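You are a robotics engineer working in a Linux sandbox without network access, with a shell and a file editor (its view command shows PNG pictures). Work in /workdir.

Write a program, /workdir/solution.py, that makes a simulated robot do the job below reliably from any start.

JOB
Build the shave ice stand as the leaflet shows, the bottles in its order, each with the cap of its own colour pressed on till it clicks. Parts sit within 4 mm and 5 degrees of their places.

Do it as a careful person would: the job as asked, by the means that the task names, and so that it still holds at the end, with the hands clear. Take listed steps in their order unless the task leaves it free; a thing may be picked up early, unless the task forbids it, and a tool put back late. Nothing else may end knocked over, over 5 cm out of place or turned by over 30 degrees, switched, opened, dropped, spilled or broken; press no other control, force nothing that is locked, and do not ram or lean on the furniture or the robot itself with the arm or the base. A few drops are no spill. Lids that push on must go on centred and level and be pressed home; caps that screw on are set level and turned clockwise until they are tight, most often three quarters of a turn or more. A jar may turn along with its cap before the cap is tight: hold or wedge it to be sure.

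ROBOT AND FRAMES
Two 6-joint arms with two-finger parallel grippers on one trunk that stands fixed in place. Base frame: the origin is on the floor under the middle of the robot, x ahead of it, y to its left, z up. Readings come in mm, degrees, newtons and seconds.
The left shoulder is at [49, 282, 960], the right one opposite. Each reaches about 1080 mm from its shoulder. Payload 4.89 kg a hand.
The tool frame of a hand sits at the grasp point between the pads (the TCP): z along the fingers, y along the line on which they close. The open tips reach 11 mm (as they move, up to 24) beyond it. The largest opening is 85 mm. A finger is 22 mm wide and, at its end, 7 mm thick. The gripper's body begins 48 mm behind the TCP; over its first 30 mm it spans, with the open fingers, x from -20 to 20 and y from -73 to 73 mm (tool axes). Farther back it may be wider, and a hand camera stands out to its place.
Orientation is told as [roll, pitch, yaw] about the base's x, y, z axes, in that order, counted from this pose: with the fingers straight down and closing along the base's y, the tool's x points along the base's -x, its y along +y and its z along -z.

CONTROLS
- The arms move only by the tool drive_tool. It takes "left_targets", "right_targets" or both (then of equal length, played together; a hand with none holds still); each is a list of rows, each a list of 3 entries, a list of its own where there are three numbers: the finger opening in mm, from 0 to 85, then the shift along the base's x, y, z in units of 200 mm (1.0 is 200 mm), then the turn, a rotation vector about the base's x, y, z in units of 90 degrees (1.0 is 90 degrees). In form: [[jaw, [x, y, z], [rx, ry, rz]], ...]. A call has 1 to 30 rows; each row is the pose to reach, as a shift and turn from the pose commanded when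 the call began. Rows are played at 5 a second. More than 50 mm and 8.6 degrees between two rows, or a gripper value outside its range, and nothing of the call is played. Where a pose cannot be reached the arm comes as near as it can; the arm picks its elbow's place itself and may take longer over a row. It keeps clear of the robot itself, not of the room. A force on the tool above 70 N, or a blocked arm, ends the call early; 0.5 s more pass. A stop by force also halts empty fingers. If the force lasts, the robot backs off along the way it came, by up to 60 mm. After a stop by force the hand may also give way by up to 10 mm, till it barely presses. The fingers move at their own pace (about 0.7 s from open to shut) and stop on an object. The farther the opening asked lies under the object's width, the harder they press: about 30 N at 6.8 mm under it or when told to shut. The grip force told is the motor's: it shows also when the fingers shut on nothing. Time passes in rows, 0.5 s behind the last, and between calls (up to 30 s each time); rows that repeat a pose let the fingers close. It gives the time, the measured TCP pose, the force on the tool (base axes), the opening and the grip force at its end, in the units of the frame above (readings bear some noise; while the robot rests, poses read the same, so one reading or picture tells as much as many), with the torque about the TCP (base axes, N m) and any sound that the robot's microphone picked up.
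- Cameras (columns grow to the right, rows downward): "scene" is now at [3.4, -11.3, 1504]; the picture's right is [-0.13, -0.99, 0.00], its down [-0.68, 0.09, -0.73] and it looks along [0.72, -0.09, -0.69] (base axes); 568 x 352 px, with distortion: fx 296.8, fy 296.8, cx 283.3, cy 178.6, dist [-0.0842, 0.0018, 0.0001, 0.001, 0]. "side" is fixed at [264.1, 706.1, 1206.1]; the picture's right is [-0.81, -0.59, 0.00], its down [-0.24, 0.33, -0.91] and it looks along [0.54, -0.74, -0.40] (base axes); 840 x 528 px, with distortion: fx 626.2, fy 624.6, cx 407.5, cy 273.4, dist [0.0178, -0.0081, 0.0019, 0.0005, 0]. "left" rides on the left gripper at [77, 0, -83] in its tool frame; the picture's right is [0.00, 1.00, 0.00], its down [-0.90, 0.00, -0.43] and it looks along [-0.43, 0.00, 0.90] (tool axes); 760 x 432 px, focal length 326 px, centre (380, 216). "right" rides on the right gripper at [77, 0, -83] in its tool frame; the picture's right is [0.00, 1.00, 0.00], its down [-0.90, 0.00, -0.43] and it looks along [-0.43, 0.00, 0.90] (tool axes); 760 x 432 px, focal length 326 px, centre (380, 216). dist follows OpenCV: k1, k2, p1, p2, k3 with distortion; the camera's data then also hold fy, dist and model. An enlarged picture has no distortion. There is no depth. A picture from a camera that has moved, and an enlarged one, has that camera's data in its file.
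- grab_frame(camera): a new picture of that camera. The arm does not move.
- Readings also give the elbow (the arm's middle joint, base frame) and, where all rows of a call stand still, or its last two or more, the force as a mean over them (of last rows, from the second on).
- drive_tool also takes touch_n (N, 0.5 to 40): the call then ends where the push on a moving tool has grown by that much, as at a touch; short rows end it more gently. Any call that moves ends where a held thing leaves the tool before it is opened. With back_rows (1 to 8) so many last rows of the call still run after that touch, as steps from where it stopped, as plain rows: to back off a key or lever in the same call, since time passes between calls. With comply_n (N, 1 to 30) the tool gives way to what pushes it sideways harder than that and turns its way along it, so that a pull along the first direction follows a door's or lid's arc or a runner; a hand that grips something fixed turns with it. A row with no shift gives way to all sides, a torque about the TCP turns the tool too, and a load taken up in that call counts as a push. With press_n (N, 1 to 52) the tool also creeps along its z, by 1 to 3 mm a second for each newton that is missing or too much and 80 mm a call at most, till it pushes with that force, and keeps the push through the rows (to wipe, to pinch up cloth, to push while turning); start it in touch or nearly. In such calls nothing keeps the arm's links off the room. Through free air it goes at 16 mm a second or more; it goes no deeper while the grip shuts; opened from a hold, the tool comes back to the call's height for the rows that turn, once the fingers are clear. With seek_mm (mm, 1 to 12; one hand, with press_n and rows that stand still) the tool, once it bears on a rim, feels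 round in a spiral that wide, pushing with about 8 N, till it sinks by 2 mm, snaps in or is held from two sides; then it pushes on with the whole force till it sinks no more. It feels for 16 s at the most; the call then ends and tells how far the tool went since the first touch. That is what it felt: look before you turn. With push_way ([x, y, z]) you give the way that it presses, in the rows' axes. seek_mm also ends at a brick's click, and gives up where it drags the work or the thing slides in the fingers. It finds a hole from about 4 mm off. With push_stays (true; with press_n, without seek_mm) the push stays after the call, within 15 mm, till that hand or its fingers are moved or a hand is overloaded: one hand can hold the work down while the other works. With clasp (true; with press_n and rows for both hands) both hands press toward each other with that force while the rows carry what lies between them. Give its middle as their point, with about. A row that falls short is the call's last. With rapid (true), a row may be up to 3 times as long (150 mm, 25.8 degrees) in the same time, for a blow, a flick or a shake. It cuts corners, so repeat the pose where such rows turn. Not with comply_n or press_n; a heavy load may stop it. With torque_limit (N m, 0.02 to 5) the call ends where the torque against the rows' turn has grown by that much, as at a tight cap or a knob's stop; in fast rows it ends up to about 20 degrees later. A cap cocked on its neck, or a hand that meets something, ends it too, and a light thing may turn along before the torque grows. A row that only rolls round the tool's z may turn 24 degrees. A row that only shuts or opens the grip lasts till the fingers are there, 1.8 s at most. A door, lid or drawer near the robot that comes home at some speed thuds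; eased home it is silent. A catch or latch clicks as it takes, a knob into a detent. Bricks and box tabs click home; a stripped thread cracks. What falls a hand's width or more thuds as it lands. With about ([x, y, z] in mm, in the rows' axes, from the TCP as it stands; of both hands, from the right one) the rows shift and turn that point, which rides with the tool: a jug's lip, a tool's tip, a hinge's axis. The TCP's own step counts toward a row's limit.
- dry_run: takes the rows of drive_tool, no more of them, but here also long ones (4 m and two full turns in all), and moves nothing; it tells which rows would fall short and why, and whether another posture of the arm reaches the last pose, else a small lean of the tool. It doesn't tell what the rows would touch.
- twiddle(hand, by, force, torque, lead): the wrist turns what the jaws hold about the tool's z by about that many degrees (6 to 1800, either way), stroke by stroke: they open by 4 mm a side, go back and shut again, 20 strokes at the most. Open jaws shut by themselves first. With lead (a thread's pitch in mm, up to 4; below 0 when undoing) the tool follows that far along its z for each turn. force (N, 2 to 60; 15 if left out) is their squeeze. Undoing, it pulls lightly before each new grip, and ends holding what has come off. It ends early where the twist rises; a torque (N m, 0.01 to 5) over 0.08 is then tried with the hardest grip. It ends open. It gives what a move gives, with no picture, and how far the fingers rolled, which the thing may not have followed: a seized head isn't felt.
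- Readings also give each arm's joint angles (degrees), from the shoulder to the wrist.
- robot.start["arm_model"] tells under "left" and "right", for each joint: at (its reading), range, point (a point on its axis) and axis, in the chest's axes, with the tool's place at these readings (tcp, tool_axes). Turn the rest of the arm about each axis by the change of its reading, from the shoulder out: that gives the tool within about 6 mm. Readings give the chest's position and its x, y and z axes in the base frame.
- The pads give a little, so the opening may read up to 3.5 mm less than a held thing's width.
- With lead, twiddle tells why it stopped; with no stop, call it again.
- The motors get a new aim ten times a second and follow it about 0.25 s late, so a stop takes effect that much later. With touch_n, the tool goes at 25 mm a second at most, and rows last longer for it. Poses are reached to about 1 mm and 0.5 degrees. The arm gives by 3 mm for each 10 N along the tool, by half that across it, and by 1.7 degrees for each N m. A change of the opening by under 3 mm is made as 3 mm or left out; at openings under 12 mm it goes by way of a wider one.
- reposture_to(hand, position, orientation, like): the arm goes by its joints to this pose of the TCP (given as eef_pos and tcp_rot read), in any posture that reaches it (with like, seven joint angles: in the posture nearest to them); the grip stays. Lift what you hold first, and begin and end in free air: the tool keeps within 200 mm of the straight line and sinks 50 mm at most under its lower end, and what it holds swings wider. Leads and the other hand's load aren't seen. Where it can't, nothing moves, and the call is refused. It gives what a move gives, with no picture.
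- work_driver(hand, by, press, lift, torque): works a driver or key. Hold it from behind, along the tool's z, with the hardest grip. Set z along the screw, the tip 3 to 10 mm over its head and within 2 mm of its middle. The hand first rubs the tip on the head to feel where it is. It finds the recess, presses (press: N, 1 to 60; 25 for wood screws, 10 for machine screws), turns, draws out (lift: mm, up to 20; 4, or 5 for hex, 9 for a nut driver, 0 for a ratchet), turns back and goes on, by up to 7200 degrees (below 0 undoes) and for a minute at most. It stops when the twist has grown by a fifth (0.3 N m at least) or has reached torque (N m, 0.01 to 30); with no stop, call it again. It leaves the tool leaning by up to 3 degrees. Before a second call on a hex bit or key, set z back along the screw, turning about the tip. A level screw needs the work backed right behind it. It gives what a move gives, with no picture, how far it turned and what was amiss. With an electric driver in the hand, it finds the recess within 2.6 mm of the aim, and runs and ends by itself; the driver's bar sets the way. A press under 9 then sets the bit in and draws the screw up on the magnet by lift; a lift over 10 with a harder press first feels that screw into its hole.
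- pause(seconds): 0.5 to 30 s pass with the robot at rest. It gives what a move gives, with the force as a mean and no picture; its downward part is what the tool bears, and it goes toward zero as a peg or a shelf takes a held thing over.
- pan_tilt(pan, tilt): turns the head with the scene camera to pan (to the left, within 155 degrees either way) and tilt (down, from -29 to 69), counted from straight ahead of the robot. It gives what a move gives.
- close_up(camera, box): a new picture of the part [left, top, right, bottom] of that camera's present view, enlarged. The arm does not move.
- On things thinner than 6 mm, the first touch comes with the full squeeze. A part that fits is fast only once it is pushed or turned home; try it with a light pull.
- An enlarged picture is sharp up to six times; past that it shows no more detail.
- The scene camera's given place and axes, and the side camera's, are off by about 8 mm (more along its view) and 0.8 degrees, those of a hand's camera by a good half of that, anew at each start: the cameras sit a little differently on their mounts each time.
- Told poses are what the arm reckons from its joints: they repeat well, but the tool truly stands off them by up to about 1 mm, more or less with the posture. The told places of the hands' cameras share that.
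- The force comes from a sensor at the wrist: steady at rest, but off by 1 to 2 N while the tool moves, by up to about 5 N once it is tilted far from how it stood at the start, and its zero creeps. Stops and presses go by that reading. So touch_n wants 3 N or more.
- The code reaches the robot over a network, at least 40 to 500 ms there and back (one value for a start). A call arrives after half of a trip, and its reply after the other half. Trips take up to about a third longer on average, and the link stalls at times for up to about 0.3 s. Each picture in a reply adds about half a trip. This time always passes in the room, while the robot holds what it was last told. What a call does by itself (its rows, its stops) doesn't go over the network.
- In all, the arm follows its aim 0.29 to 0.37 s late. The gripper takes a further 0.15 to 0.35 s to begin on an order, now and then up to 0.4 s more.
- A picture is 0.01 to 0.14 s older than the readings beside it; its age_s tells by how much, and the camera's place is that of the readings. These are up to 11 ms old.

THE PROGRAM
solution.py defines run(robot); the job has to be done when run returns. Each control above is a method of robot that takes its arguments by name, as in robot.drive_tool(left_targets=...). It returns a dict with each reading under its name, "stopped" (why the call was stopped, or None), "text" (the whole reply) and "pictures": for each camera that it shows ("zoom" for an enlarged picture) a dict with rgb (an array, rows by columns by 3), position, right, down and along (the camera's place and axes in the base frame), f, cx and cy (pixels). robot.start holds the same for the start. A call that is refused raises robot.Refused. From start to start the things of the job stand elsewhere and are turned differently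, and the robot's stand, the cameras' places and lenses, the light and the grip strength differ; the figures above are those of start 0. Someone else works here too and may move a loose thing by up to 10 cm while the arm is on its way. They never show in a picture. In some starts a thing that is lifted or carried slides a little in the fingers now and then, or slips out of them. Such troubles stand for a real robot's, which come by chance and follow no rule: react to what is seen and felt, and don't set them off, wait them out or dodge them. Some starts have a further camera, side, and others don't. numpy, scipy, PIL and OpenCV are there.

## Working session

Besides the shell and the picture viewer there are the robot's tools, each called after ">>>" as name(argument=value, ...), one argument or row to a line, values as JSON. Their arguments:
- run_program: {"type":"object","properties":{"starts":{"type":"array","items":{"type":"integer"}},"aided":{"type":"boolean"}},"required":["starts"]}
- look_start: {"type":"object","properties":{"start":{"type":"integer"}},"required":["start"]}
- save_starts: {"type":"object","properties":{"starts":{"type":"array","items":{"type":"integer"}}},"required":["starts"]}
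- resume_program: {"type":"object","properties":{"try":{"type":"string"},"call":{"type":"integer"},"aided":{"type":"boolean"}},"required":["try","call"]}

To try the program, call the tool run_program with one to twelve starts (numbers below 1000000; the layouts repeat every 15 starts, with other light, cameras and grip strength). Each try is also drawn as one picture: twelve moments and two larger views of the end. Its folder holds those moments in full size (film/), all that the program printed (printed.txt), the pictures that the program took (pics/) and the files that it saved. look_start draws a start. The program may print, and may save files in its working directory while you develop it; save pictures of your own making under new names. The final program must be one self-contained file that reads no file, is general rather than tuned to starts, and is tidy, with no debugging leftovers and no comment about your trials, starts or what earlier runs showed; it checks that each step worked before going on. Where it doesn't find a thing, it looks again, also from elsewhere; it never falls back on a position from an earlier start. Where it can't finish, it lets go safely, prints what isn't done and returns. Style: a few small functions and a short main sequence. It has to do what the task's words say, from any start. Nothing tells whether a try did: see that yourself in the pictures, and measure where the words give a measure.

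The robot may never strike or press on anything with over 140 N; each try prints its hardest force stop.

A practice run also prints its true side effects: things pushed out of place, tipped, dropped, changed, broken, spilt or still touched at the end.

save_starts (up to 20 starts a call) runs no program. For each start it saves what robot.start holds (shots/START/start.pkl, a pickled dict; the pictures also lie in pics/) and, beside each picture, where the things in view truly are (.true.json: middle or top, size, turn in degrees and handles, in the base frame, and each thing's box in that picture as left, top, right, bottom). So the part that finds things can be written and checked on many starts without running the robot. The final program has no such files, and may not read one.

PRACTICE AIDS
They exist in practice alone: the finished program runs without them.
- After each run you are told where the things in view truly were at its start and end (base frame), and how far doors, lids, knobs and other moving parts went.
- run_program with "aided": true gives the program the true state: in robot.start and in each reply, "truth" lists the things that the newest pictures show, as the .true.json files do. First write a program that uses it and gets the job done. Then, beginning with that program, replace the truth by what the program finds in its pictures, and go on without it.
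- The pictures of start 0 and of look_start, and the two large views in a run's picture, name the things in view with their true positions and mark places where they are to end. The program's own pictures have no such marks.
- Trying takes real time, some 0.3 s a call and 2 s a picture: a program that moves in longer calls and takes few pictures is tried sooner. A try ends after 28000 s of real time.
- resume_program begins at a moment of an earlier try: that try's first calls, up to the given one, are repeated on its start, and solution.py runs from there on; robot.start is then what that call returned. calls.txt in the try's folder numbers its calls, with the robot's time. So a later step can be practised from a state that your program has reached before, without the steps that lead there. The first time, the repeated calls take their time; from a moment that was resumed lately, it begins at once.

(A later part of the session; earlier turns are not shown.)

View /workdir/runs/007_start0/film.png

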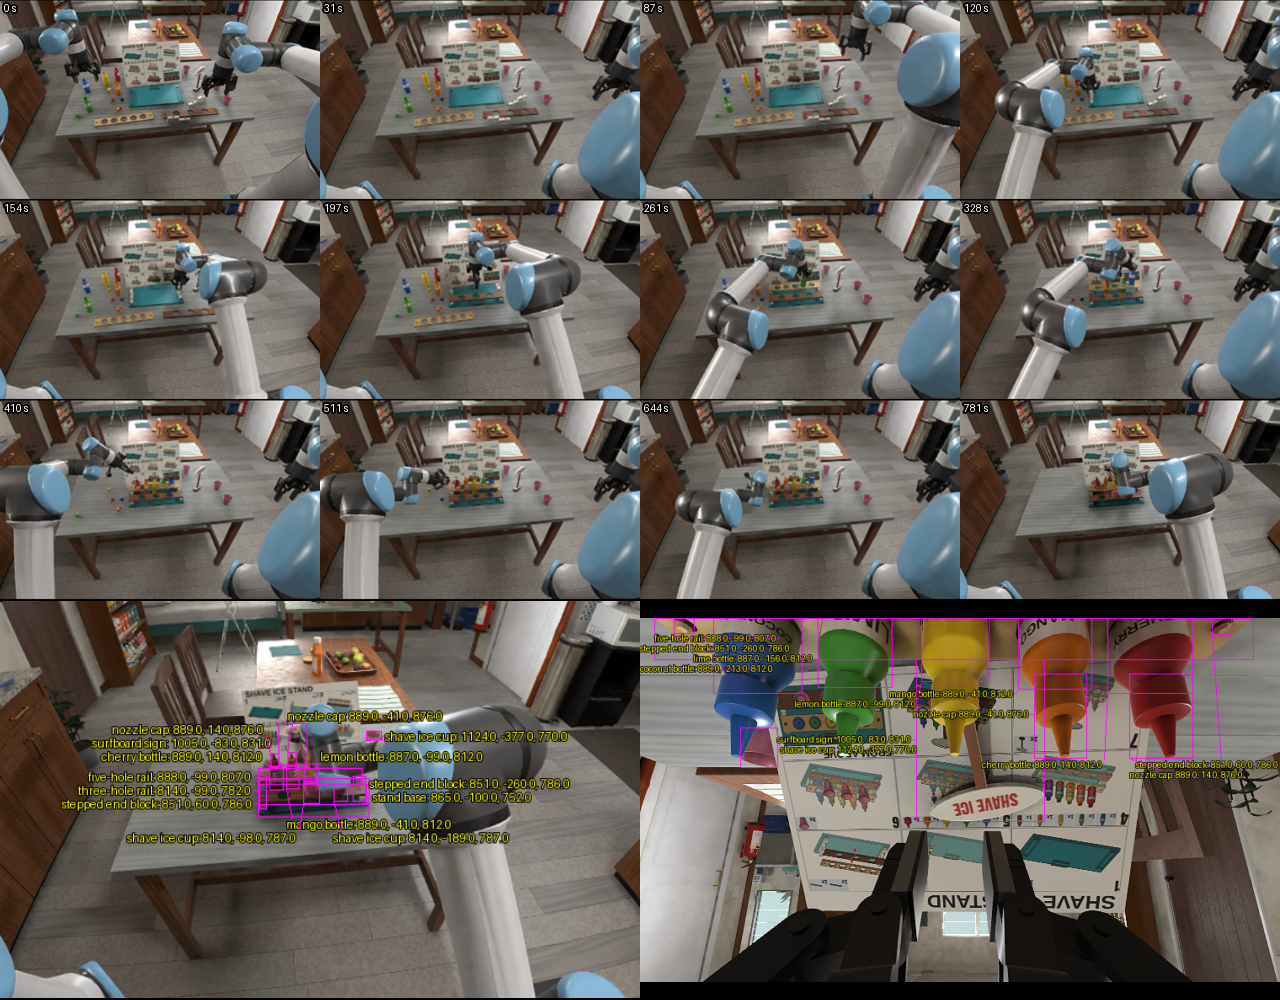

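```bash
cd /workdir && ls && wc -l src/* && cat src/a_geometry.py src/b_parts.py
```

```text
S.pkl
S2.pkl
S3.pkl
__pycache__
build.sh
exp1.py
exp2.py
geo0.py
kin.py
lib.py
m2.py
m3.py
metro.py
mont.py
pics
runs
shots
showlog.py
solution.py
src
start0
t1.py
t2.py
t3.py
t4.py
t5.py
t6.py
t7.py
truth.py
v
  204 src/a_geometry.py
   89 src/b_parts.py
  108 src/c_arm.py
  312 src/d_vision.py
  239 src/e_plan.py
   64 src/f_robot.py
  203 src/g_job.py
   34 src/y_dev.py
 1253 total
"""Builds the shave ice stand: end blocks, rails, bottles, caps, cups and sign, in the leaflet's order.

Each part has a small 3D model. Pictures give its pose (colour first, then its edges), a planner
picks an arm and a grip that suit both the place where it lies and its seat, and every move is
checked by eye or by touch. Lengths are in mm, angles in degrees, poses are 4 x 4 matrices.
"""
import itertools
from dataclasses import dataclass, field
from functools import lru_cache

import cv2
import numpy as np
from numpy.lib.stride_tricks import sliding_window_view
from numpy.linalg import inv, norm
from scipy.linalg import block_diag
from scipy.optimize import linear_sum_assignment
from scipy.sparse.csgraph import dijkstra
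from scipy.spatial.transform import Rotation

X, Y, Z = np.eye(3)
TABLE = 740.0
SIDE = {"left": 1, "right": -1}


class Setback(Exception):
    """A step did not work; the part is looked for and tried again."""


# ---------------------------------------------------------------- poses

def shift(offset):
    offset = np.asarray(offset, float)
    poses = np.tile(np.eye(4), offset.shape[:-1] + (1, 1))
    poses[..., :3, 3] = offset
    return poses


def turn(axis, angle=1.0):
    vector = np.multiply.outer(angle, np.asarray(axis, float))
    poses = shift(np.zeros_like(vector))
    poses[..., :3, :3] = Rotation.from_rotvec(vector, degrees=True).as_matrix()
    return poses


def frame(x, y, z, origin):
    return np.vstack([np.column_stack([x, y, z, origin]), [0, 0, 0, 1]])


def twist(six):
    return shift(six[:3]) @ turn(six[3:])


def moved(pose, points):
    return points @ np.swapaxes(pose[..., :3, :3], -1, -2) + (pose[:3, 3] if pose.ndim == 2 else pose[..., None, :3, 3])


def unit(vector):
    return vector / np.maximum(norm(vector, axis=-1, keepdims=True), 1e-9)


def difference(start, end):
    """The shift and the rotation vector, in base axes, that lead from one pose to another."""
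    rotation = Rotation.from_matrix(end[:3, :3] @ start[:3, :3].T)
    return end[:3, 3] - start[:3, 3], rotation.as_rotvec(degrees=True)


def stepped(pose, offset, rotation):
    return shift(pose[:3, 3] + offset) @ turn(rotation) @ shift(-pose[:3, 3]) @ pose


def angle_between(a, b):
    return np.degrees(np.arccos(np.clip(np.sum(unit(a) * unit(b), axis=-1), -1, 1)))


# ---------------------------------------------------------------- solids

def oval(rx, ry, at=(0, 0), power=1.0, count=32):
    a = np.arange(count) * 2 * np.pi / count
    return np.c_[rx * np.cos(a), ry * np.sign(np.sin(a)) * np.abs(np.sin(a)) ** power] + at


def oblong(width, depth, at=(0, 0)):
    return np.array([[-width, -depth], [width, -depth], [width, depth], [-width, depth]]) / 2 + at


def level(ring, z):
    return np.c_[ring, np.full(len(ring), z)]


def sides(ring):
    return np.stack([ring, np.roll(ring, -1, axis=0)], axis=1)


class Outline:
    """Signed distance to a flat figure with holes, from a table."""
    STEP = 0.25

    def __init__(self, rings):
        corners = np.vstack(rings)
        self.low, self.high = corners.min(0) - 5, corners.max(0) + 5
        inside = np.zeros(((self.high - self.low) / self.STEP + 2).astype(int)[::-1], np.uint8)
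        cv2.fillPoly(inside, [np.int32((ring - self.low) / self.STEP * 16) for ring in rings], 1, shift=4)
        outer, inner = (cv2.distanceTransform(mask, cv2.DIST_L2, 5) for mask in (1 - inside, inside))
        self.table = (outer - inner + inside) * self.STEP

    def distance(self, points):
        near = np.clip(points, self.low, self.high)
        cell = ((near - self.low) / self.STEP + 0.5).astype(int)
        return self.table[cell[..., 1], cell[..., 0]] + norm(points - near, axis=-1)


class Prism:
    """A flat figure (outer ring first, then holes) drawn out along the last of the given axes."""

    def __init__(self, rings, low, high, axes=(0, 1, 2)):
        self.rings = [np.array(ring, float) for ring in rings]
        self.low, self.high, self.axes = low, high, list(axes)
        self.outline = Outline(self.rings)
        self.hulls = [np.vstack([level(self.rings[0], low), level(self.rings[0], high)])[:, np.argsort(axes)]]

    def distance(self, points):
        points = points[..., self.axes]
        across = self.outline.distance(points[..., :2])
        along = np.maximum(self.low - points[..., 2], points[..., 2] - self.high)
        return np.hypot(np.maximum(across, 0), np.maximum(along, 0)) + np.minimum(np.maximum(across, along), 0)

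    def edges(self, eye):
        found = []
        for ring in self.rings:
            bottom, top = level(ring, self.low), level(ring, self.high)
            found += [sides(bottom), sides(top)] + [np.stack([bottom, top], axis=1)] * (len(ring) < 8)
        return np.vstack(found)[..., np.argsort(self.axes)]


class Lathe:
    """A round solid about an upright axis; its profile is a list of (radius, height)."""

    def __init__(self, profile, at=(0, 0)):
        self.profile, self.at = np.array(profile, float), np.array(at, float)
        self.outline = Outline([np.vstack([self.profile, self.profile[::-1] * [-1, 1]])])
        self.walls = [(a, b) for a, b in zip(self.profile, self.profile[1:]) if b[1] > a[1]]
        self.hulls = [np.vstack([level(oval(r, r, at, count=16), z) for r, z in wall]) for wall in self.walls]

    def distance(self, points):
        return self.outline.distance(np.stack([norm(points[..., :2] - self.at, axis=-1), points[..., 2]], -1))

    def edges(self, eye):
        """The circles of the profile and the lines where the walls turn away from the eye."""
        found = [sides(level(oval(r, r, self.at, count=48), z)) for r, z in self.profile if r > 0]
        dx, dy = eye[:2] - self.at
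        for (r0, z0), (r1, z1) in self.walls:
            cosine = (r0 + (r1 - r0) * (eye[2] - z0) / (z1 - z0)) / np.hypot(dx, dy)
            for sign in (-1, 1) if abs(cosine) < 1 else ():
                a = np.arctan2(dy, dx) + sign * np.arccos(cosine)
                found.append([[[*(self.at + r * np.array([np.cos(a), np.sin(a)])), z] for r, z in ((r0, z0), (r1, z1))]])
        return np.vstack(found)


class Shape:
    """Solids that make up one body."""

    def __init__(self, solids):
        self.solids = solids
        self.corners = np.vstack([hull for solid in solids for hull in solid.hulls])
        self.low, self.high = self.corners.min(0), self.corners.max(0)
        self.middle, self.radius = (self.low + self.high) / 2, norm(self.high - self.low) / 2

    def distance(self, points):
        return np.min([solid.distance(points) for solid in self.solids], axis=0)

    def surface(self, spacing):
        grid = np.stack(np.meshgrid(*[np.arange(a - 0.3 * spacing, b + spacing, spacing)
                                      for a, b in zip(self.low, self.high)]), -1).reshape(-1, 3)
        grid = grid[abs(self.distance(grid)) < spacing / 2]
        for _ in range(3):
            slope = [self.distance(grid + axis / 2) - self.distance(grid - axis / 2) for axis in (X, Y, Z)]
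            grid = grid - unit(np.transpose(slope)) * self.distance(grid)[:, None]
        return np.random.default_rng(0).permutation(grid[abs(self.distance(grid)) < 0.4])

    def edges(self, eye, spacing):
        return spread(np.vstack([solid.edges(eye) for solid in self.solids]), spacing)

    def hides(self, points, eye):
        """Which of the points this body hides from the eye; all in the body's own frame."""
        rays = unit(eye - points) + 1e-9
        walls = np.sort([(self.low - points) / rays, (self.high - points) / rays], axis=0)
        along, end = np.maximum(walls[0].max(1), 1.0), np.minimum(walls[1].min(1), norm(eye - points, axis=1))
        hidden, live = np.zeros(len(points), bool), np.flatnonzero(along < end)
        while len(live):
            gap = self.distance(points[live] + rays[live] * along[live, None])
            hidden[live] = gap < -0.3
            along[live] += np.maximum(gap, 0.7 + along[live] / 40)
            live = live[~hidden[live] & (along[live] < end[live])]
        return hidden


def spread(edges, spacing):
    """Evenly spaced points on a set of edges, with the edges' directions there."""
    lengths = norm(edges[:, 1] - edges[:, 0], axis=1)
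    ends = np.cumsum(lengths)
    stops = np.arange(spacing / 2, ends[-1], spacing)
    index = np.searchsorted(ends, stops)
    ways = unit(edges[index, 1] - edges[index, 0])
    return edges[index, 1] - ways * (ends[index] - stops)[:, None], ways


# ---------------------------------------------------------------- the parts
# A part's origin is the middle of its underside; x runs to the right and y to the back of the stand.

PLATE_TOP, LOW_STEP, HIGH_STEP, RAIL_THICKNESS, NECK_TOP, CAP_DEPTH = 15.0, 19.0, 44.0, 10.0, 110.3, 12.8
SOCKET_X, SOCKET_Y, PEG_Y, SIGN_Y, BOTTLE_PITCH, CUP_PITCH = 160.0, -15.0, 37.1, 75.0, 57.0, 90.0


class Kind(Shape):
    """A sort of part. Its first few solids bear its colour; it repeats so many times about its upright axis.

    It usually lies in one of its rests, and after a fall also in one of its falls.
    """

    def __init__(self, name, solids, painted=None, spins=1, rests=(np.eye(4),), falls=()):
        super().__init__(solids)
        self.name, self.spins, self.paint = name, spins, Shape(solids[:painted])
        self.rests, self.falls = ([self.resting(pose) for pose in poses] for poses in (rests, falls))
        self.skin = self.paint.surface(min(self.paint.radius / 10, 9))[:400]
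        self.cloud = np.vstack([self.surface(max(self.radius / 14, 7)), self.corners[::2]])

    def resting(self, pose):
        return shift(-Z * moved(pose, self.corners)[:, 2].min()) @ pose

    def coloured(self, pose):
        """Points that show the colour. White tells from the grey table only on faces that look up."""
        return self.skin[self.distance(self.skin + 2 * pose[2, :3]) > 1.5] if self is BLOCK else self.skin[:200]


def socket(outer, inner, at, top):
    return Prism([oblong(*outer, at), oblong(*inner, at)], PLATE_TOP, top)


def peg(y, z):
    return Lathe([(0, z), (4, z), (4, z + 12.6), (2.2, z + 14.6), (0, z + 14.6)], (0, y))


def rail(name, holes, pitch, radius):
    rings = [oval(radius, radius, ((k - holes // 2) * pitch, 0), count=48) for k in range(holes)]
    rings += [oval(4.85, 4.85, (x, 0)) for x in (-SOCKET_X, SOCKET_X)]
    return Kind(name, [Prism([oblong(348, 54)] + rings, 0, RAIL_THICKNESS)], spins=2)


BASE = Kind("base", [Prism([oblong(360, 190)], 3, PLATE_TOP), socket((69.4, 35.6), (61.6, 27.6), (0, SIGN_Y), 25)]
            + [socket((28, 146.5), (19.6, 137.8), (x, SOCKET_Y), 22.5) for x in (-SOCKET_X, SOCKET_X)])
BLOCK = Kind("end block", [Prism([[(-68, 0), (68, 0), (68, HIGH_STEP), (2, HIGH_STEP), (2, LOW_STEP), (-68, LOW_STEP)]],
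                                 -9, 9, (1, 2, 0)), peg(PEG_Y, HIGH_STEP), peg(-PEG_Y, LOW_STEP)],
             painted=1, falls=turn(Y, [-90, 90]))
BOTTLE_RAIL = rail("five-hole rail", 5, BOTTLE_PITCH, 20.3)
CUP_RAIL = rail("three-hole rail", 3, CUP_PITCH, 21.8)
BOTTLE = Kind("bottle", [Lathe([(0, 0), (19, 0), (19, 81), (9.5, 97.4), (9.5, NECK_TOP), (7.4, NECK_TOP), (7.4, 80), (0, 80)])],
              spins=24, falls=turn(X, [90]))
CAP = Kind("cap", [Lathe([(0, CAP_DEPTH), (10, CAP_DEPTH), (10, 0), (13, 0), (13, 16.9), (5, 16.9), (2.2, 40), (0, 40)])],
           spins=24, rests=turn(X, [114, 0]))
CUP = Kind("cup", [Lathe([(0, 0), (15.1, 0), (22.5, 41), (28.8, 58.7), (27.8, 58.7), (20.5, 41), (13.6, 2), (0, 2)])],
           spins=24, falls=turn(X, [77, 180]))
SIGN = Kind("sign", [Prism([oblong(60, 25.6)], 0, 19.3), Prism([oblong(11.8, 7.3)], 19.3, 144),
                     Prism([oval(65, 21, (0, 165), 1.24, 48)], -3.7, 3.7, (0, 2, 1))],
            painted=2, spins=2, falls=turn(X, [-93, 93]))
LEAFLET_DOTS = np.array([[134.5 + 19.3 * k, -1, 51] for k in range(-2, 3)])
LEAFLET = Kind("leaflet", [Prism(rings, -0.5, 1, (0, 2, 1)) for rings in (
    [oblong(121.5, 64, (134.3, 44))], [oblong(117, 18.5, (134.3, 51))] + [oval(6.5, 6.5, dot[::2]) for dot in LEAFLET_DOTS],
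    [oval(9.5, 9.5, (134.5 + 30.4 * k, 26.5)) for k in (-1, 0, 1)], [oblong(134, 262, (0, 138))], [oblong(401, 89, (0, 137.5))])]
    + [Prism([oblong(420, 300, (0, 150))], 0, 4, (0, 2, 1)), Prism([[(0, 0), (3, -5), (150, 80), (147, 85)]], -210, 210, (1, 2, 0))],
    painted=1, rests=turn(X, [-30]))
FLAVOURS = ["red", "orange", "yellow", "green", "blue"]


@dataclass(eq=False)
class Part:
    """One thing on the table. Its seat is given in the frame of its host, the part that takes it."""
    kind: Shape
    colour: str = ""
    pose: np.ndarray = None
    host: "Part" = None
    seat: np.ndarray = None
    done: bool = False

    def __str__(self):
        return f"{self.colour} {self.kind.name}"

    @property
    def middle(self):
        return moved(self.pose, self.kind.middle)

    def hides(self, points, eye):
        back = inv(self.pose)
        return self.kind.hides(moved(back, points), moved(back, eye))
```

```bash
cd /workdir && cat src/c_arm.py src/d_vision.py
```

```text
# ---------------------------------------------------------------- the arms as models

UPPER_ARM, FOREARM, WRIST_SIDE, WRIST_STEP, TOOL_LENGTH = 425.0, 392.0, 134.0, 100.0, 242.0
JOINT_LOW = np.array([-110, -80, 16, -40, 25, -172])
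JOINT_HIGH = np.array([110, 108, 150, 250, 155, 172])
FINGERS_DOWN = np.diag([-1.0, 1.0, -1.0, 1.0])
CAMERA_ON_TOOL = frame(Y, [-0.9028, 0, -0.43], [-0.43, 0, 0.9028], [76.5, 0, -84])


def shoulder(hand):
    return np.array([60.0, 420.0 * SIDE[hand], 960.0])


def arm_plane(heading):
    ahead = np.cos(heading) * X + np.sin(heading) * Y
    return ahead, np.cross(Z, ahead)


def forward(hand, joints):
    """Tool poses for joint angles, and the corner points of the links from the shoulder to the wrist."""
    side, q = SIDE[hand], np.moveaxis(np.radians(joints), -1, 0)[..., None]
    ahead, across = arm_plane(-side * q[0])
    lean = lambda a: ahead * np.sin(a) + Z * np.cos(a)
    pitch, swing, roll = q[1] + q[2] - q[3], side * (q[4] - np.pi / 2), -side * q[5]
    step = lean(pitch + np.pi / 2)
    z = across * np.sin(swing) - lean(pitch) * np.cos(swing)
    x = -step * np.cos(roll) - np.cross(z, step) * np.sin(roll)
    elbow = shoulder(hand) + UPPER_ARM * lean(q[1])
    wrist = elbow + FOREARM * lean(q[1] + q[2])
    inward = -side * across
    centre = wrist + WRIST_SIDE * inward + WRIST_STEP * step
    poses = shift(centre + TOOL_LENGTH * z)
    poses[..., :3, :3] = np.stack([x, np.cross(z, x), z], -1)
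    links = [shoulder(hand) + 138 * inward, elbow + 138 * inward, elbow, wrist, wrist - 12 * inward,
             wrist + WRIST_SIDE * inward, centre - (WRIST_STEP + 15) * step, centre, centre - 15 * z, centre + 90 * z]
    return poses, np.stack(links, -2)


def inverse(hand, poses, slack=0):
    """Joint angles for tool poses, elbow up; NaN where the pose is out of the working range."""
    side, x, z = SIDE[hand], poses[..., :3, 0], poses[..., :3, 2]
    dot = lambda a, b: np.sum(a * b, axis=-1)
    centre = poses[..., :3, 3] - TOOL_LENGTH * z - shoulder(hand)
    with np.errstate(invalid="ignore"):
        heading = np.arctan2(centre[..., 1], centre[..., 0]) + np.arcsin(side * WRIST_SIDE / norm(centre[..., :2], axis=-1))
        ahead, across = arm_plane(heading[..., None])
        pitch = np.arctan2(-dot(z, ahead), -z[..., 2])
        out, up = dot(centre, ahead) - WRIST_STEP * np.cos(pitch), centre[..., 2] + WRIST_STEP * np.sin(pitch)
        bend = np.arccos((out ** 2 + up ** 2 - UPPER_ARM ** 2 - FOREARM ** 2) / (2 * UPPER_ARM * FOREARM))
        lift = np.arctan2(out, up) - np.arctan2(FOREARM * np.sin(bend), UPPER_ARM + FOREARM * np.cos(bend))
        back = Z * np.sin(pitch[..., None]) - ahead * np.cos(pitch[..., None])
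        roll = np.arctan2(dot(x, np.cross(z, back)), dot(x, back))
        joints = np.degrees(np.stack([-side * heading, lift, bend, lift + bend - pitch,
                                      np.pi / 2 + side * np.arcsin(dot(z, across)), -side * roll], -1))
    return np.where(((joints >= JOINT_LOW - slack) & (joints <= JOINT_HIGH + slack)).all(-1, keepdims=True), joints, np.nan)


def fingertips(jaw):
    """How far the finger ends reach beyond the TCP at this opening."""
    return 0.95 * np.sqrt(57.15 ** 2 - (jaw / 2 - 5) ** 2) - 30


def chain(start, end, radius, count):
    return np.c_[np.linspace(start, end, count), np.full(count, radius)]


@lru_cache(maxsize=None)
def hand_balls(jaw):
    """Balls (x, y, z, radius) in the tool frame that fill the gripper and its camera."""
    pad, tip = jaw / 2, fingertips(jaw)
    swing = 0.6 - np.arcsin((pad - 5) / 57.15)
    knuckle = (30.6 + 31.7 * np.cos(swing), -83 + 31.7 * np.sin(swing))
    quarter = np.vstack([
        chain((10.5, pad + 0.5, tip - 0.5), (10.5, pad + 6.5, tip - 0.5), 0.5, 2),
        chain((7.5, pad + 3.5, tip - 3.5), (7.5, pad + 3.5, tip - 35), 3.5, 7),
        chain((2.5, pad + 3.5, tip - 3.5), (2.5, pad + 3.5, tip - 10), 3.5, 2),
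        chain((5, pad + 9.5, tip - 9), (5, pad + 9.5, tip - 34), 4.5, 5),
        chain((7, pad + 8, tip - 45), (7, pad + 25, tip - 51), 8.5, 3),
        chain((12.5, pad + 8, tip - 45), (12.5, 13, -77), 8, 6),
        chain((10, pad + 25, tip - 51), (10, *knuckle), 9.5, 4),
        chain((10, 24, -106), (26, 12, -106), 15, 2)])
    body = [chain((0, -12, -68), (0, 12, -68), 20, 3), chain((0, -26, -88), (0, 26, -88), 22, 3),
            chain((0, 0, -130), (0, 0, -150), 42, 2), chain((82, 0, -95), (82, 0, -95), 25, 1),
            chain((45, 0, -122), (65, 0, -110), 12, 2), chain((-44, 0, -92), (-44, 0, -114), 22, 2)]
    return np.vstack([quarter * [sx, sy, 1, 1] for sx in (-1, 1) for sy in (-1, 1)] + body)


LINKS = [(0, 1, 64, 7), (1, 2, 70, 3), (2, 3, 52, 12), (4, 5, 50, 5), (6, 7, 50, 4), (8, 9, 49, 4)]


def robot_balls(hand, joints, jaw, load=np.zeros((0, 4))):
    """Centres (poses x balls x 3) and radii of the balls that fill an arm, its hand and its load."""
    poses, links = forward(hand, joints)
    carried = np.vstack([hand_balls(round(jaw)), load])
    centres = [np.linspace(links[..., a, :], links[..., b, :], count, axis=-2) for a, b, _, count in LINKS]
    radii = [np.full(count, radius) for _, _, radius, count in LINKS]
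    return np.concatenate(centres + [moved(poses, carried[:, :3])], -2), np.concatenate(radii + [carried[:, 3]])


@lru_cache(maxsize=None)
def finger_shape(jaw):
    """The fingers and their links as the hand's camera sees them, in the tool frame."""
    pad, tip = jaw / 2, fingertips(jaw) + 1
    finger = np.array([(pad, tip), (pad + 8, tip), (pad + 15, tip - 6), (pad + 15, tip - 40), (pad, tip - 40)])
    link = np.array([(pad, tip - 36), (pad + 16, tip - 34), (pad + 36, tip - 44), (pad + 36, -70), (2, -70)])
    return Shape([Prism([ring * (side, 1)], -half, half, (1, 2, 0)) for ring, half in ((finger, 12), (link, 21)) for side in (-1, 1)])


# ---------------------------------------------------------------- pictures

COLOURS = {  # hue, half the range of hues, least and most saturation
    "red": (0, 11, 0.4, 1.1), "orange": (26, 11, 0.58, 1.1), "yellow": (49, 10, 0.54, 1.1), "green": (108, 28, 0.28, 1.1),
    "blue": (219, 14, 0.33, 1.1), "teal": (187, 15, 0.22, 1.1), "pink": (337, 14, 0.2, 0.7), "brown": (18, 10, 0.2, 0.7),
    "tan": (37, 9, 0.22, 0.62), "white": (0, 360, -1, 0.26), "printed": (0, 360, 0.28, 1.1)}
CONTRASTS = np.float32([[0.33, 0.6, 0.3], [0.33, -0.6, 0.3], [0.33, 0, -0.6]])
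WORK_AREA = np.array([[520, -800], [1220, 620]])
SURE = 0.55


def doubt(shifts, turns, pose=np.eye(4)):
    """The stiffness with which a pose is held that may be off by so much along and about the given axes."""
    axes = block_diag(pose[:3, :3], pose[:3, :3])
    return axes @ np.diag(np.r_[shifts, turns] ** -2.0) @ axes.T


ON_A_SURFACE = doubt((20, 20, 0.2), (0.05, 0.05, 20))
ON_A_MOUNT = doubt((5, 5, 7), (0.6, 0.6, 0.6))


def ramp(value, width):
    return np.clip(value / width + 0.5, 0, 1)


def in_work_area(points):
    return ((points[..., :2] > WORK_AREA[0]) & (points[..., :2] < WORK_AREA[1])).all(-1)


@dataclass(eq=False)
class Camera:
    """What is learnt about a hand's camera: how it truly sits on its mount, and its white balance."""
    pose: np.ndarray = field(default_factory=lambda: np.eye(4))
    gains: np.ndarray = None


class Picture:
    def __init__(self, data, camera, tool, jaw):
        self.told = frame(data["right"], data["down"], data["along"], data["position"])
        self.camera, self.fingers = camera, Part(finger_shape(round(jaw)), pose=tool)
        self.rgb, self.f = np.float32(data["rgb"]), data["f"]
        self.centre, self.size = np.array([data["cx"], data["cy"]]) - 0.5, np.array(self.rgb.shape[1::-1])
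        if camera.gains is None:
            camera.gains = self.balance()
        self.hsv = cv2.cvtColor(cv2.GaussianBlur(self.rgb, (0, 0), 0.8) * camera.gains, cv2.COLOR_RGB2HSV)
        self.blurred, self.tints = {}, {}

    @property
    def pose(self):
        return self.told @ self.camera.pose

    @property
    def eye(self):
        return self.pose[:3, 3]

    def balance(self):
        """Colour gains that make the table neutral."""
        pixels = np.argwhere(np.ones(self.size // 8)) * 8
        colours = self.rgb[pixels[:, 1], pixels[:, 0]][in_work_area(self.spot(pixels, TABLE))]
        grey = np.median(unit(colours[colours.max(1) > 50]), axis=0)
        return grey.mean() / grey

    def project(self, points):
        local = moved(inv(self.pose), points)
        return local[..., :2] / np.maximum(local[..., 2:], 1) * self.f + self.centre

    def spot(self, pixels, height):
        """The points at this height that the pixels show."""
        rays = level((pixels - self.centre) / self.f, 1) @ self.pose[:3, :3].T
        return self.eye + rays * (height - self.eye[2]) / np.minimum(rays[:, 2:], -1e-6)

    def grain(self, point):
        """Millimetres to a pixel at this point."""
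        return np.maximum((point - self.eye) @ self.pose[:3, 2], 1) / self.f

    def across(self, points, ways):
        """Unit normals, in the picture, of edges through the points."""
        return unit(self.project(points + ways) - self.project(points))[..., ::-1] * [1, -1]

    def shows(self, points, scenery):
        pixels = self.project(points)
        seen = ((pixels > 2) & (pixels < self.size - 3)).all(1)
        for part in [self.fingers] + scenery:
            if seen.any():
                seen[seen] = ~part.hides(points[seen], self.eye)
        return seen

    def tint(self, colour):
        """How well each pixel fits a colour, from 0 to 1."""
        if colour not in self.tints:
            (hue, hues, least, most), (h, s, v) = COLOURS[colour], cv2.split(self.hsv)
            fits = ramp(hues - abs((h - hue + 180) % 360 - 180), 6) * ramp(s - least, 0.12) * ramp(most - s, 0.12)
            if colour == "white":
                around = cv2.resize(cv2.medianBlur(np.uint8(v[::8, ::8].clip(0, 255)), 17), self.size)
                fits *= ramp(v / (around + 1.0) - 1.22, 0.16)
            self.tints[colour] = fits * ramp(v - 22, 12)
        return self.tints[colour]

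    def contrast(self, blur):
        if blur not in self.blurred:
            self.blurred[blur] = cv2.GaussianBlur(self.rgb @ CONTRASTS, (0, 0), 0.7 * blur)
        return self.blurred[blur]

    def crossings(self, pixels, normals, step):
        """Where edges cross the normals through the pixels: offsets in pixels, and strengths."""
        offsets, beside = np.arange(-12, 13) * step, np.arange(-2, 3) * step
        grid = (pixels[:, None, None] + normals[:, None, None] * offsets[:, None, None]
                + (normals[:, ::-1] * [1, -1])[:, None, None] * beside[:, None])
        profile = cv2.remap(self.contrast(step), np.float32(grid).reshape(len(pixels), -1, 2), None, cv2.INTER_LINEAR,
                            borderMode=cv2.BORDER_REPLICATE).reshape(len(pixels), 25, 5, 3).mean(2)
        slope = norm(profile[:, 2:] - profile[:, :-2], axis=2)
        before, here, after = slope[:, :-2], slope[:, 1:-1], slope[:, 2:]
        peak = (here > before) & (here >= after)
        where = offsets[2:-2] + peak * step * (before - after) / np.where(peak, 2 * (before - 2 * here + after), 1)
        return where, peak * here ** 2 / (here ** 2 + 36) * np.sqrt(here / 30)

    def outline(self, part, scenery):
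        """Points on the edges of a part that this picture should show, with their normals."""
        spacing = max(3 * self.grain(part.middle), part.kind.radius / 60)
        points, ways = part.kind.edges(moved(inv(part.pose), self.eye), min(spacing, part.kind.radius / 4))
        points, ways = moved(part.pose, points), ways @ part.pose[:3, :3].T
        seen = self.shows(points, [part] + [other for other in scenery if other is not part])
        return points[seen], self.across(points[seen], ways[seen])


# ---------------------------------------------------------------- fitting models to pictures

def edge_terms(picture, points, normals, reach):
    """For model edge points: the way in which a move shows, and the picture's edges near them (mm)."""
    pixels, grain = picture.project(points), picture.grain(points)
    step = int(np.clip(np.ceil(reach / np.median(grain) / 10), 1, 4))
    where, strength = picture.crossings(pixels, normals, step)
    ways = np.c_[normals, -np.sum(normals * (pixels - picture.centre), 1) / picture.f] @ picture.pose[:3, :3].T
    return ways, where * grain[:, None], strength, np.maximum(reach / 2.5, 0.8 * grain)


def levers(points, ways, pivot):
    """How far the points go along their ways for each mm and degree of a twist about the pivot."""
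    return np.c_[ways @ pivot[:3, :3], np.radians(np.cross(points - pivot[:3, 3], ways)) @ pivot[:3, :3]]


def fit(doubts, pictures, scenery, reaches):
    """Moves parts, and cameras on their mounts, till the models' edges lie on those in the pictures.

    The doubts tell by how much each may be off; the reaches how far to look for an edge, round after round.
    """
    slots = {thing: slice(6 * k, 6 * k + 6) for k, thing in enumerate(doubts)}
    stiffness, total = block_diag(*doubts.values()), np.zeros(6 * len(doubts))
    for reach in reaches:
        terms = []
        for part, picture in itertools.product([thing for thing in doubts if isinstance(thing, Part)], pictures):
            points, normals = picture.outline(part, scenery)
            if len(points) > 5:
                ways, *found = edge_terms(picture, points, normals, reach)
                slopes = np.zeros((len(points), len(total)))
                slopes[:, slots[part]] = levers(points, ways, shift(part.middle))
                if picture.camera in slots:
                    slopes[:, slots[picture.camera]] = -levers(points, ways, picture.pose)
                terms.append([slopes, *found])
        if not terms:
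            return
        slopes, offsets, strengths, widths = (np.concatenate(column) for column in zip(*terms))
        change = np.zeros(len(total))
        for narrowing in np.linspace(1, 0.6, 12):
            pull = strengths * np.exp(-0.5 * ((offsets - (slopes @ change)[:, None]) / (narrowing * widths[:, None])) ** 2)
            weights = 0.2 / (pull.sum(1) + 0.15) / (narrowing * widths) ** 2
            change = np.linalg.solve((slopes.T * weights * pull.sum(1)) @ slopes + stiffness,
                                     slopes.T @ (weights * np.sum(pull * offsets, 1)) - stiffness @ total)
        total += change
        for thing, slot in slots.items():
            about = shift(thing.middle) if isinstance(thing, Part) else thing.pose
            thing.pose = about @ twist(change[slot]) @ inv(about) @ thing.pose


def colour_share(part, pose, pictures, scenery):
    """The share of a part at this pose that has its colour in the pictures."""
    skin, tints = moved(pose, part.kind.coloured(pose)[:120]), []
    for picture in pictures:
        seen = skin[picture.shows(skin, [Part(part.kind, pose=pose)] + [other for other in scenery if other is not part])]
        tints += list(picture.tint(part.colour)[tuple(np.int32(picture.project(seen) + 0.5).T[::-1])])
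    return np.sum(tints) / (len(tints) + 3)


def edge_share(part, pictures, scenery):
    """The share of a part's edges that the pictures bear out."""
    marks = []
    for picture in pictures:
        points, normals = picture.outline(part, scenery)
        if len(points) > 5:
            _, offsets, strengths, widths = edge_terms(picture, points, normals, 1.5)
            marks += list(np.max(np.minimum(3 * strengths, 1) * (abs(offsets) < 1.5 * widths[:, None]), axis=1))
    return np.sum(marks) / (len(marks) + 5)


def belief(part, pictures, scenery):
    """From 0 to 1: how well the pictures bear out that the part is where it is thought to be."""
    return edge_share(part, pictures, scenery) * min(colour_share(part, part.pose, pictures, scenery) / 0.55, 1)


# ---------------------------------------------------------------- searching pictures for a part

def evenly(points, count):
    return points[np.linspace(0, len(points) - 1, count).astype(int)]


@lru_cache(maxsize=None)
def stencils(kind, rest, elevation):
    """A kind turned all round on one of its rests, as an eye over the x axis sees it: poses, edges, skin."""
    pose = np.reshape(rest, (4, 4))
    repeats = kind.spins if abs(pose[2, 2]) > 0.99 else 1
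    middle = moved(pose, kind.skin.mean(0))
    poses = turn(Z, np.arange(0, 360 / repeats, 360 if repeats > 2 else 5)) @ shift(-middle) @ pose
    eye, found = moved(turn(Y, -elevation), 420 * X), []
    for pose in poses:
        local = moved(inv(pose), eye)
        (points, ways), skin = kind.edges(local, kind.paint.radius / 12), kind.coloured(pose)
        seen = (norm(points - kind.paint.middle, axis=1) < 1.2 * kind.paint.radius) & ~kind.hides(points, local)
        skin = skin[~kind.hides(skin, local)]
        if len(skin) > 15 and seen.any():
            found.append((pose, moved(pose, evenly(points[seen], 90)), evenly(ways[seen], 90) @ pose[:3, :3].T,
                          moved(pose, evenly(skin, 40))))
    return [np.array(column) for column in zip(*found)]


def evidence(picture, tint, pixel, scale, half):
    """A scaled cut-out about a pixel: eight maps of edges by direction, and one of the colour."""
    warp = np.c_[scale * np.eye(2), pixel - scale * half]
    cut = lambda image, border: cv2.warpAffine(image, warp, (2 * half + 1,) * 2, flags=cv2.WARP_INVERSE_MAP | cv2.INTER_LINEAR,
                                               borderMode=border)
    down, right = np.gradient(cut(picture.contrast(max(round(scale), 1)), cv2.BORDER_REPLICATE), axis=(0, 1))
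    power = np.array([np.sum((right * np.cos(a) + down * np.sin(a)) ** 2, -1) for a in np.arange(8) * np.pi / 8])
    edges = (power / (power.max(0) + 1e-6)) ** 4 * power / (power + 70)
    return np.float32([*edges, cut(tint, cv2.BORDER_CONSTANT)])


def best_match(kind, rest, picture, tint, seed):
    """The score and pose of the stencil that fits best about a seed point."""
    ray, scale, half, play = picture.eye - seed, max(kind.paint.radius / picture.grain(seed) / 28, 0.7), 70, 16
    poses, points, ways, skin = stencils(kind, tuple(rest.flat), round(90 - angle_between(ray, Z), -1))
    place, pixel = shift(seed) @ turn(Z, np.degrees(np.arctan2(ray[1], ray[0]))), picture.project(seed)
    normals = picture.across(moved(place, points), ways @ place[:3, :3].T)
    layers = np.c_[np.int32(np.round(np.arctan2(normals[..., 1], normals[..., 0]) * 8 / np.pi)) % 8, np.full(skin.shape[:2], 8)]
    cells = (picture.project(moved(place, np.concatenate([points, skin], 1))) - pixel) / scale + half - play
    cells = np.int32(np.clip(cells + 0.5, 0, 2 * (half - play)))
    windows = sliding_window_view(evidence(picture, tint, pixel, scale, half), (2 * play + 1,) * 2, (1, 2))
    samples = windows[layers, cells[..., 1], cells[..., 0]]
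    scores = samples[:, :90].mean(1) * np.sqrt(samples[:, 90:].mean(1))
    k, row, column = np.unravel_index(scores.argmax(), scores.shape)
    spot = picture.spot(pixel + scale * (np.array([[column, row]]) - play), seed[2])[0]
    return scores.max(), shift(spot - seed) @ place @ poses[k]


def unexplained(part, picture, scenery):
    """The map of a part's colour, without what known things account for."""
    tint = picture.tint(part.colour).copy()
    for other in scenery:
        if other.colour == part.colour or LEAFLET in (part.kind, other.kind) or part.kind is BLOCK and other.kind is not BASE:
            for hull in (hull for solid in other.kind.solids for hull in solid.hulls):
                pixels = picture.project(moved(other.pose, hull)).clip(-5000, 5000)
                cv2.fillConvexPoly(tint, cv2.convexHull(np.int32(pixels + 0.5)), 0)
    return tint


def blobs(tint):
    mask = cv2.morphologyEx(np.uint8(tint > 0.5), cv2.MORPH_OPEN, np.ones((3, 3)))
    _, _, stats, middles = cv2.connectedComponentsWithStats(cv2.morphologyEx(mask, cv2.MORPH_CLOSE, np.ones((5, 5))))
    return middles[1:], stats[1:, cv2.CC_STAT_AREA]


def guesses(part, pictures, scenery, rests, floor=TABLE):
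    """Likely poses of a part, the best first."""
    found = []
    for picture in pictures:
        tint = unexplained(part, picture, scenery)
        middles, areas = blobs(tint)
        for rest in rests:
            seeds = picture.spot(middles, floor + moved(rest, part.kind.skin.mean(0))[2])
            sizes = np.sqrt(areas) * picture.grain(seeds) / part.kind.paint.radius
            likely = np.flatnonzero(in_work_area(seeds) & (sizes > 0.15) & (sizes < 3))
            for k in likely[np.argsort(-sizes[likely])][:10]:
                found.append(best_match(part.kind, rest, picture, tint, seeds[k]))
    found = sorted(found, key=lambda match: -match[0])[:25]
    return [pose for _, pose in sorted(found, key=lambda match: -match[0] * colour_share(part, match[1], pictures, scenery))]


def alike(kind, a, b, within):
    """Whether two poses put a body in nearly the same space."""
    return abs(kind.distance(moved(inv(a) @ b, kind.cloud[:60]))).max() < within


def mirror_images(kind, pose):
    """Poses that are easily mistaken for this one: the base or a block turned end for end."""
    pivots = [shift(moved(pose, kind.middle + y * Y)) for y in {BASE: [0], BLOCK: [0, 35]}.get(kind, [])]
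    return [pivot @ turn(Z, 180) @ inv(pivot) @ pose for pivot in pivots]


def find(part, pictures, scenery, rests, floor=TABLE):
    """Sets the part to the best pose that the pictures offer, and returns the belief in it."""
    best, tried = (0.0, None), []
    for guess in guesses(part, pictures, scenery, rests, floor):
        if len(tried) >= (2 if best[0] > SURE else 5):
            break
        if any(alike(part.kind, guess, other, part.kind.radius / 10) for other in tried):
            continue
        tried.append(guess)
        for part.pose in [guess] + mirror_images(part.kind, guess):
            fit({part: ON_A_SURFACE}, pictures, scenery, np.geomspace(3 + part.kind.radius / 16, 1.5, 4))
            best = max(best, (belief(part, pictures, scenery), part.pose), key=lambda match: match[0])
    part.pose = best[1]
    return best[0]
```

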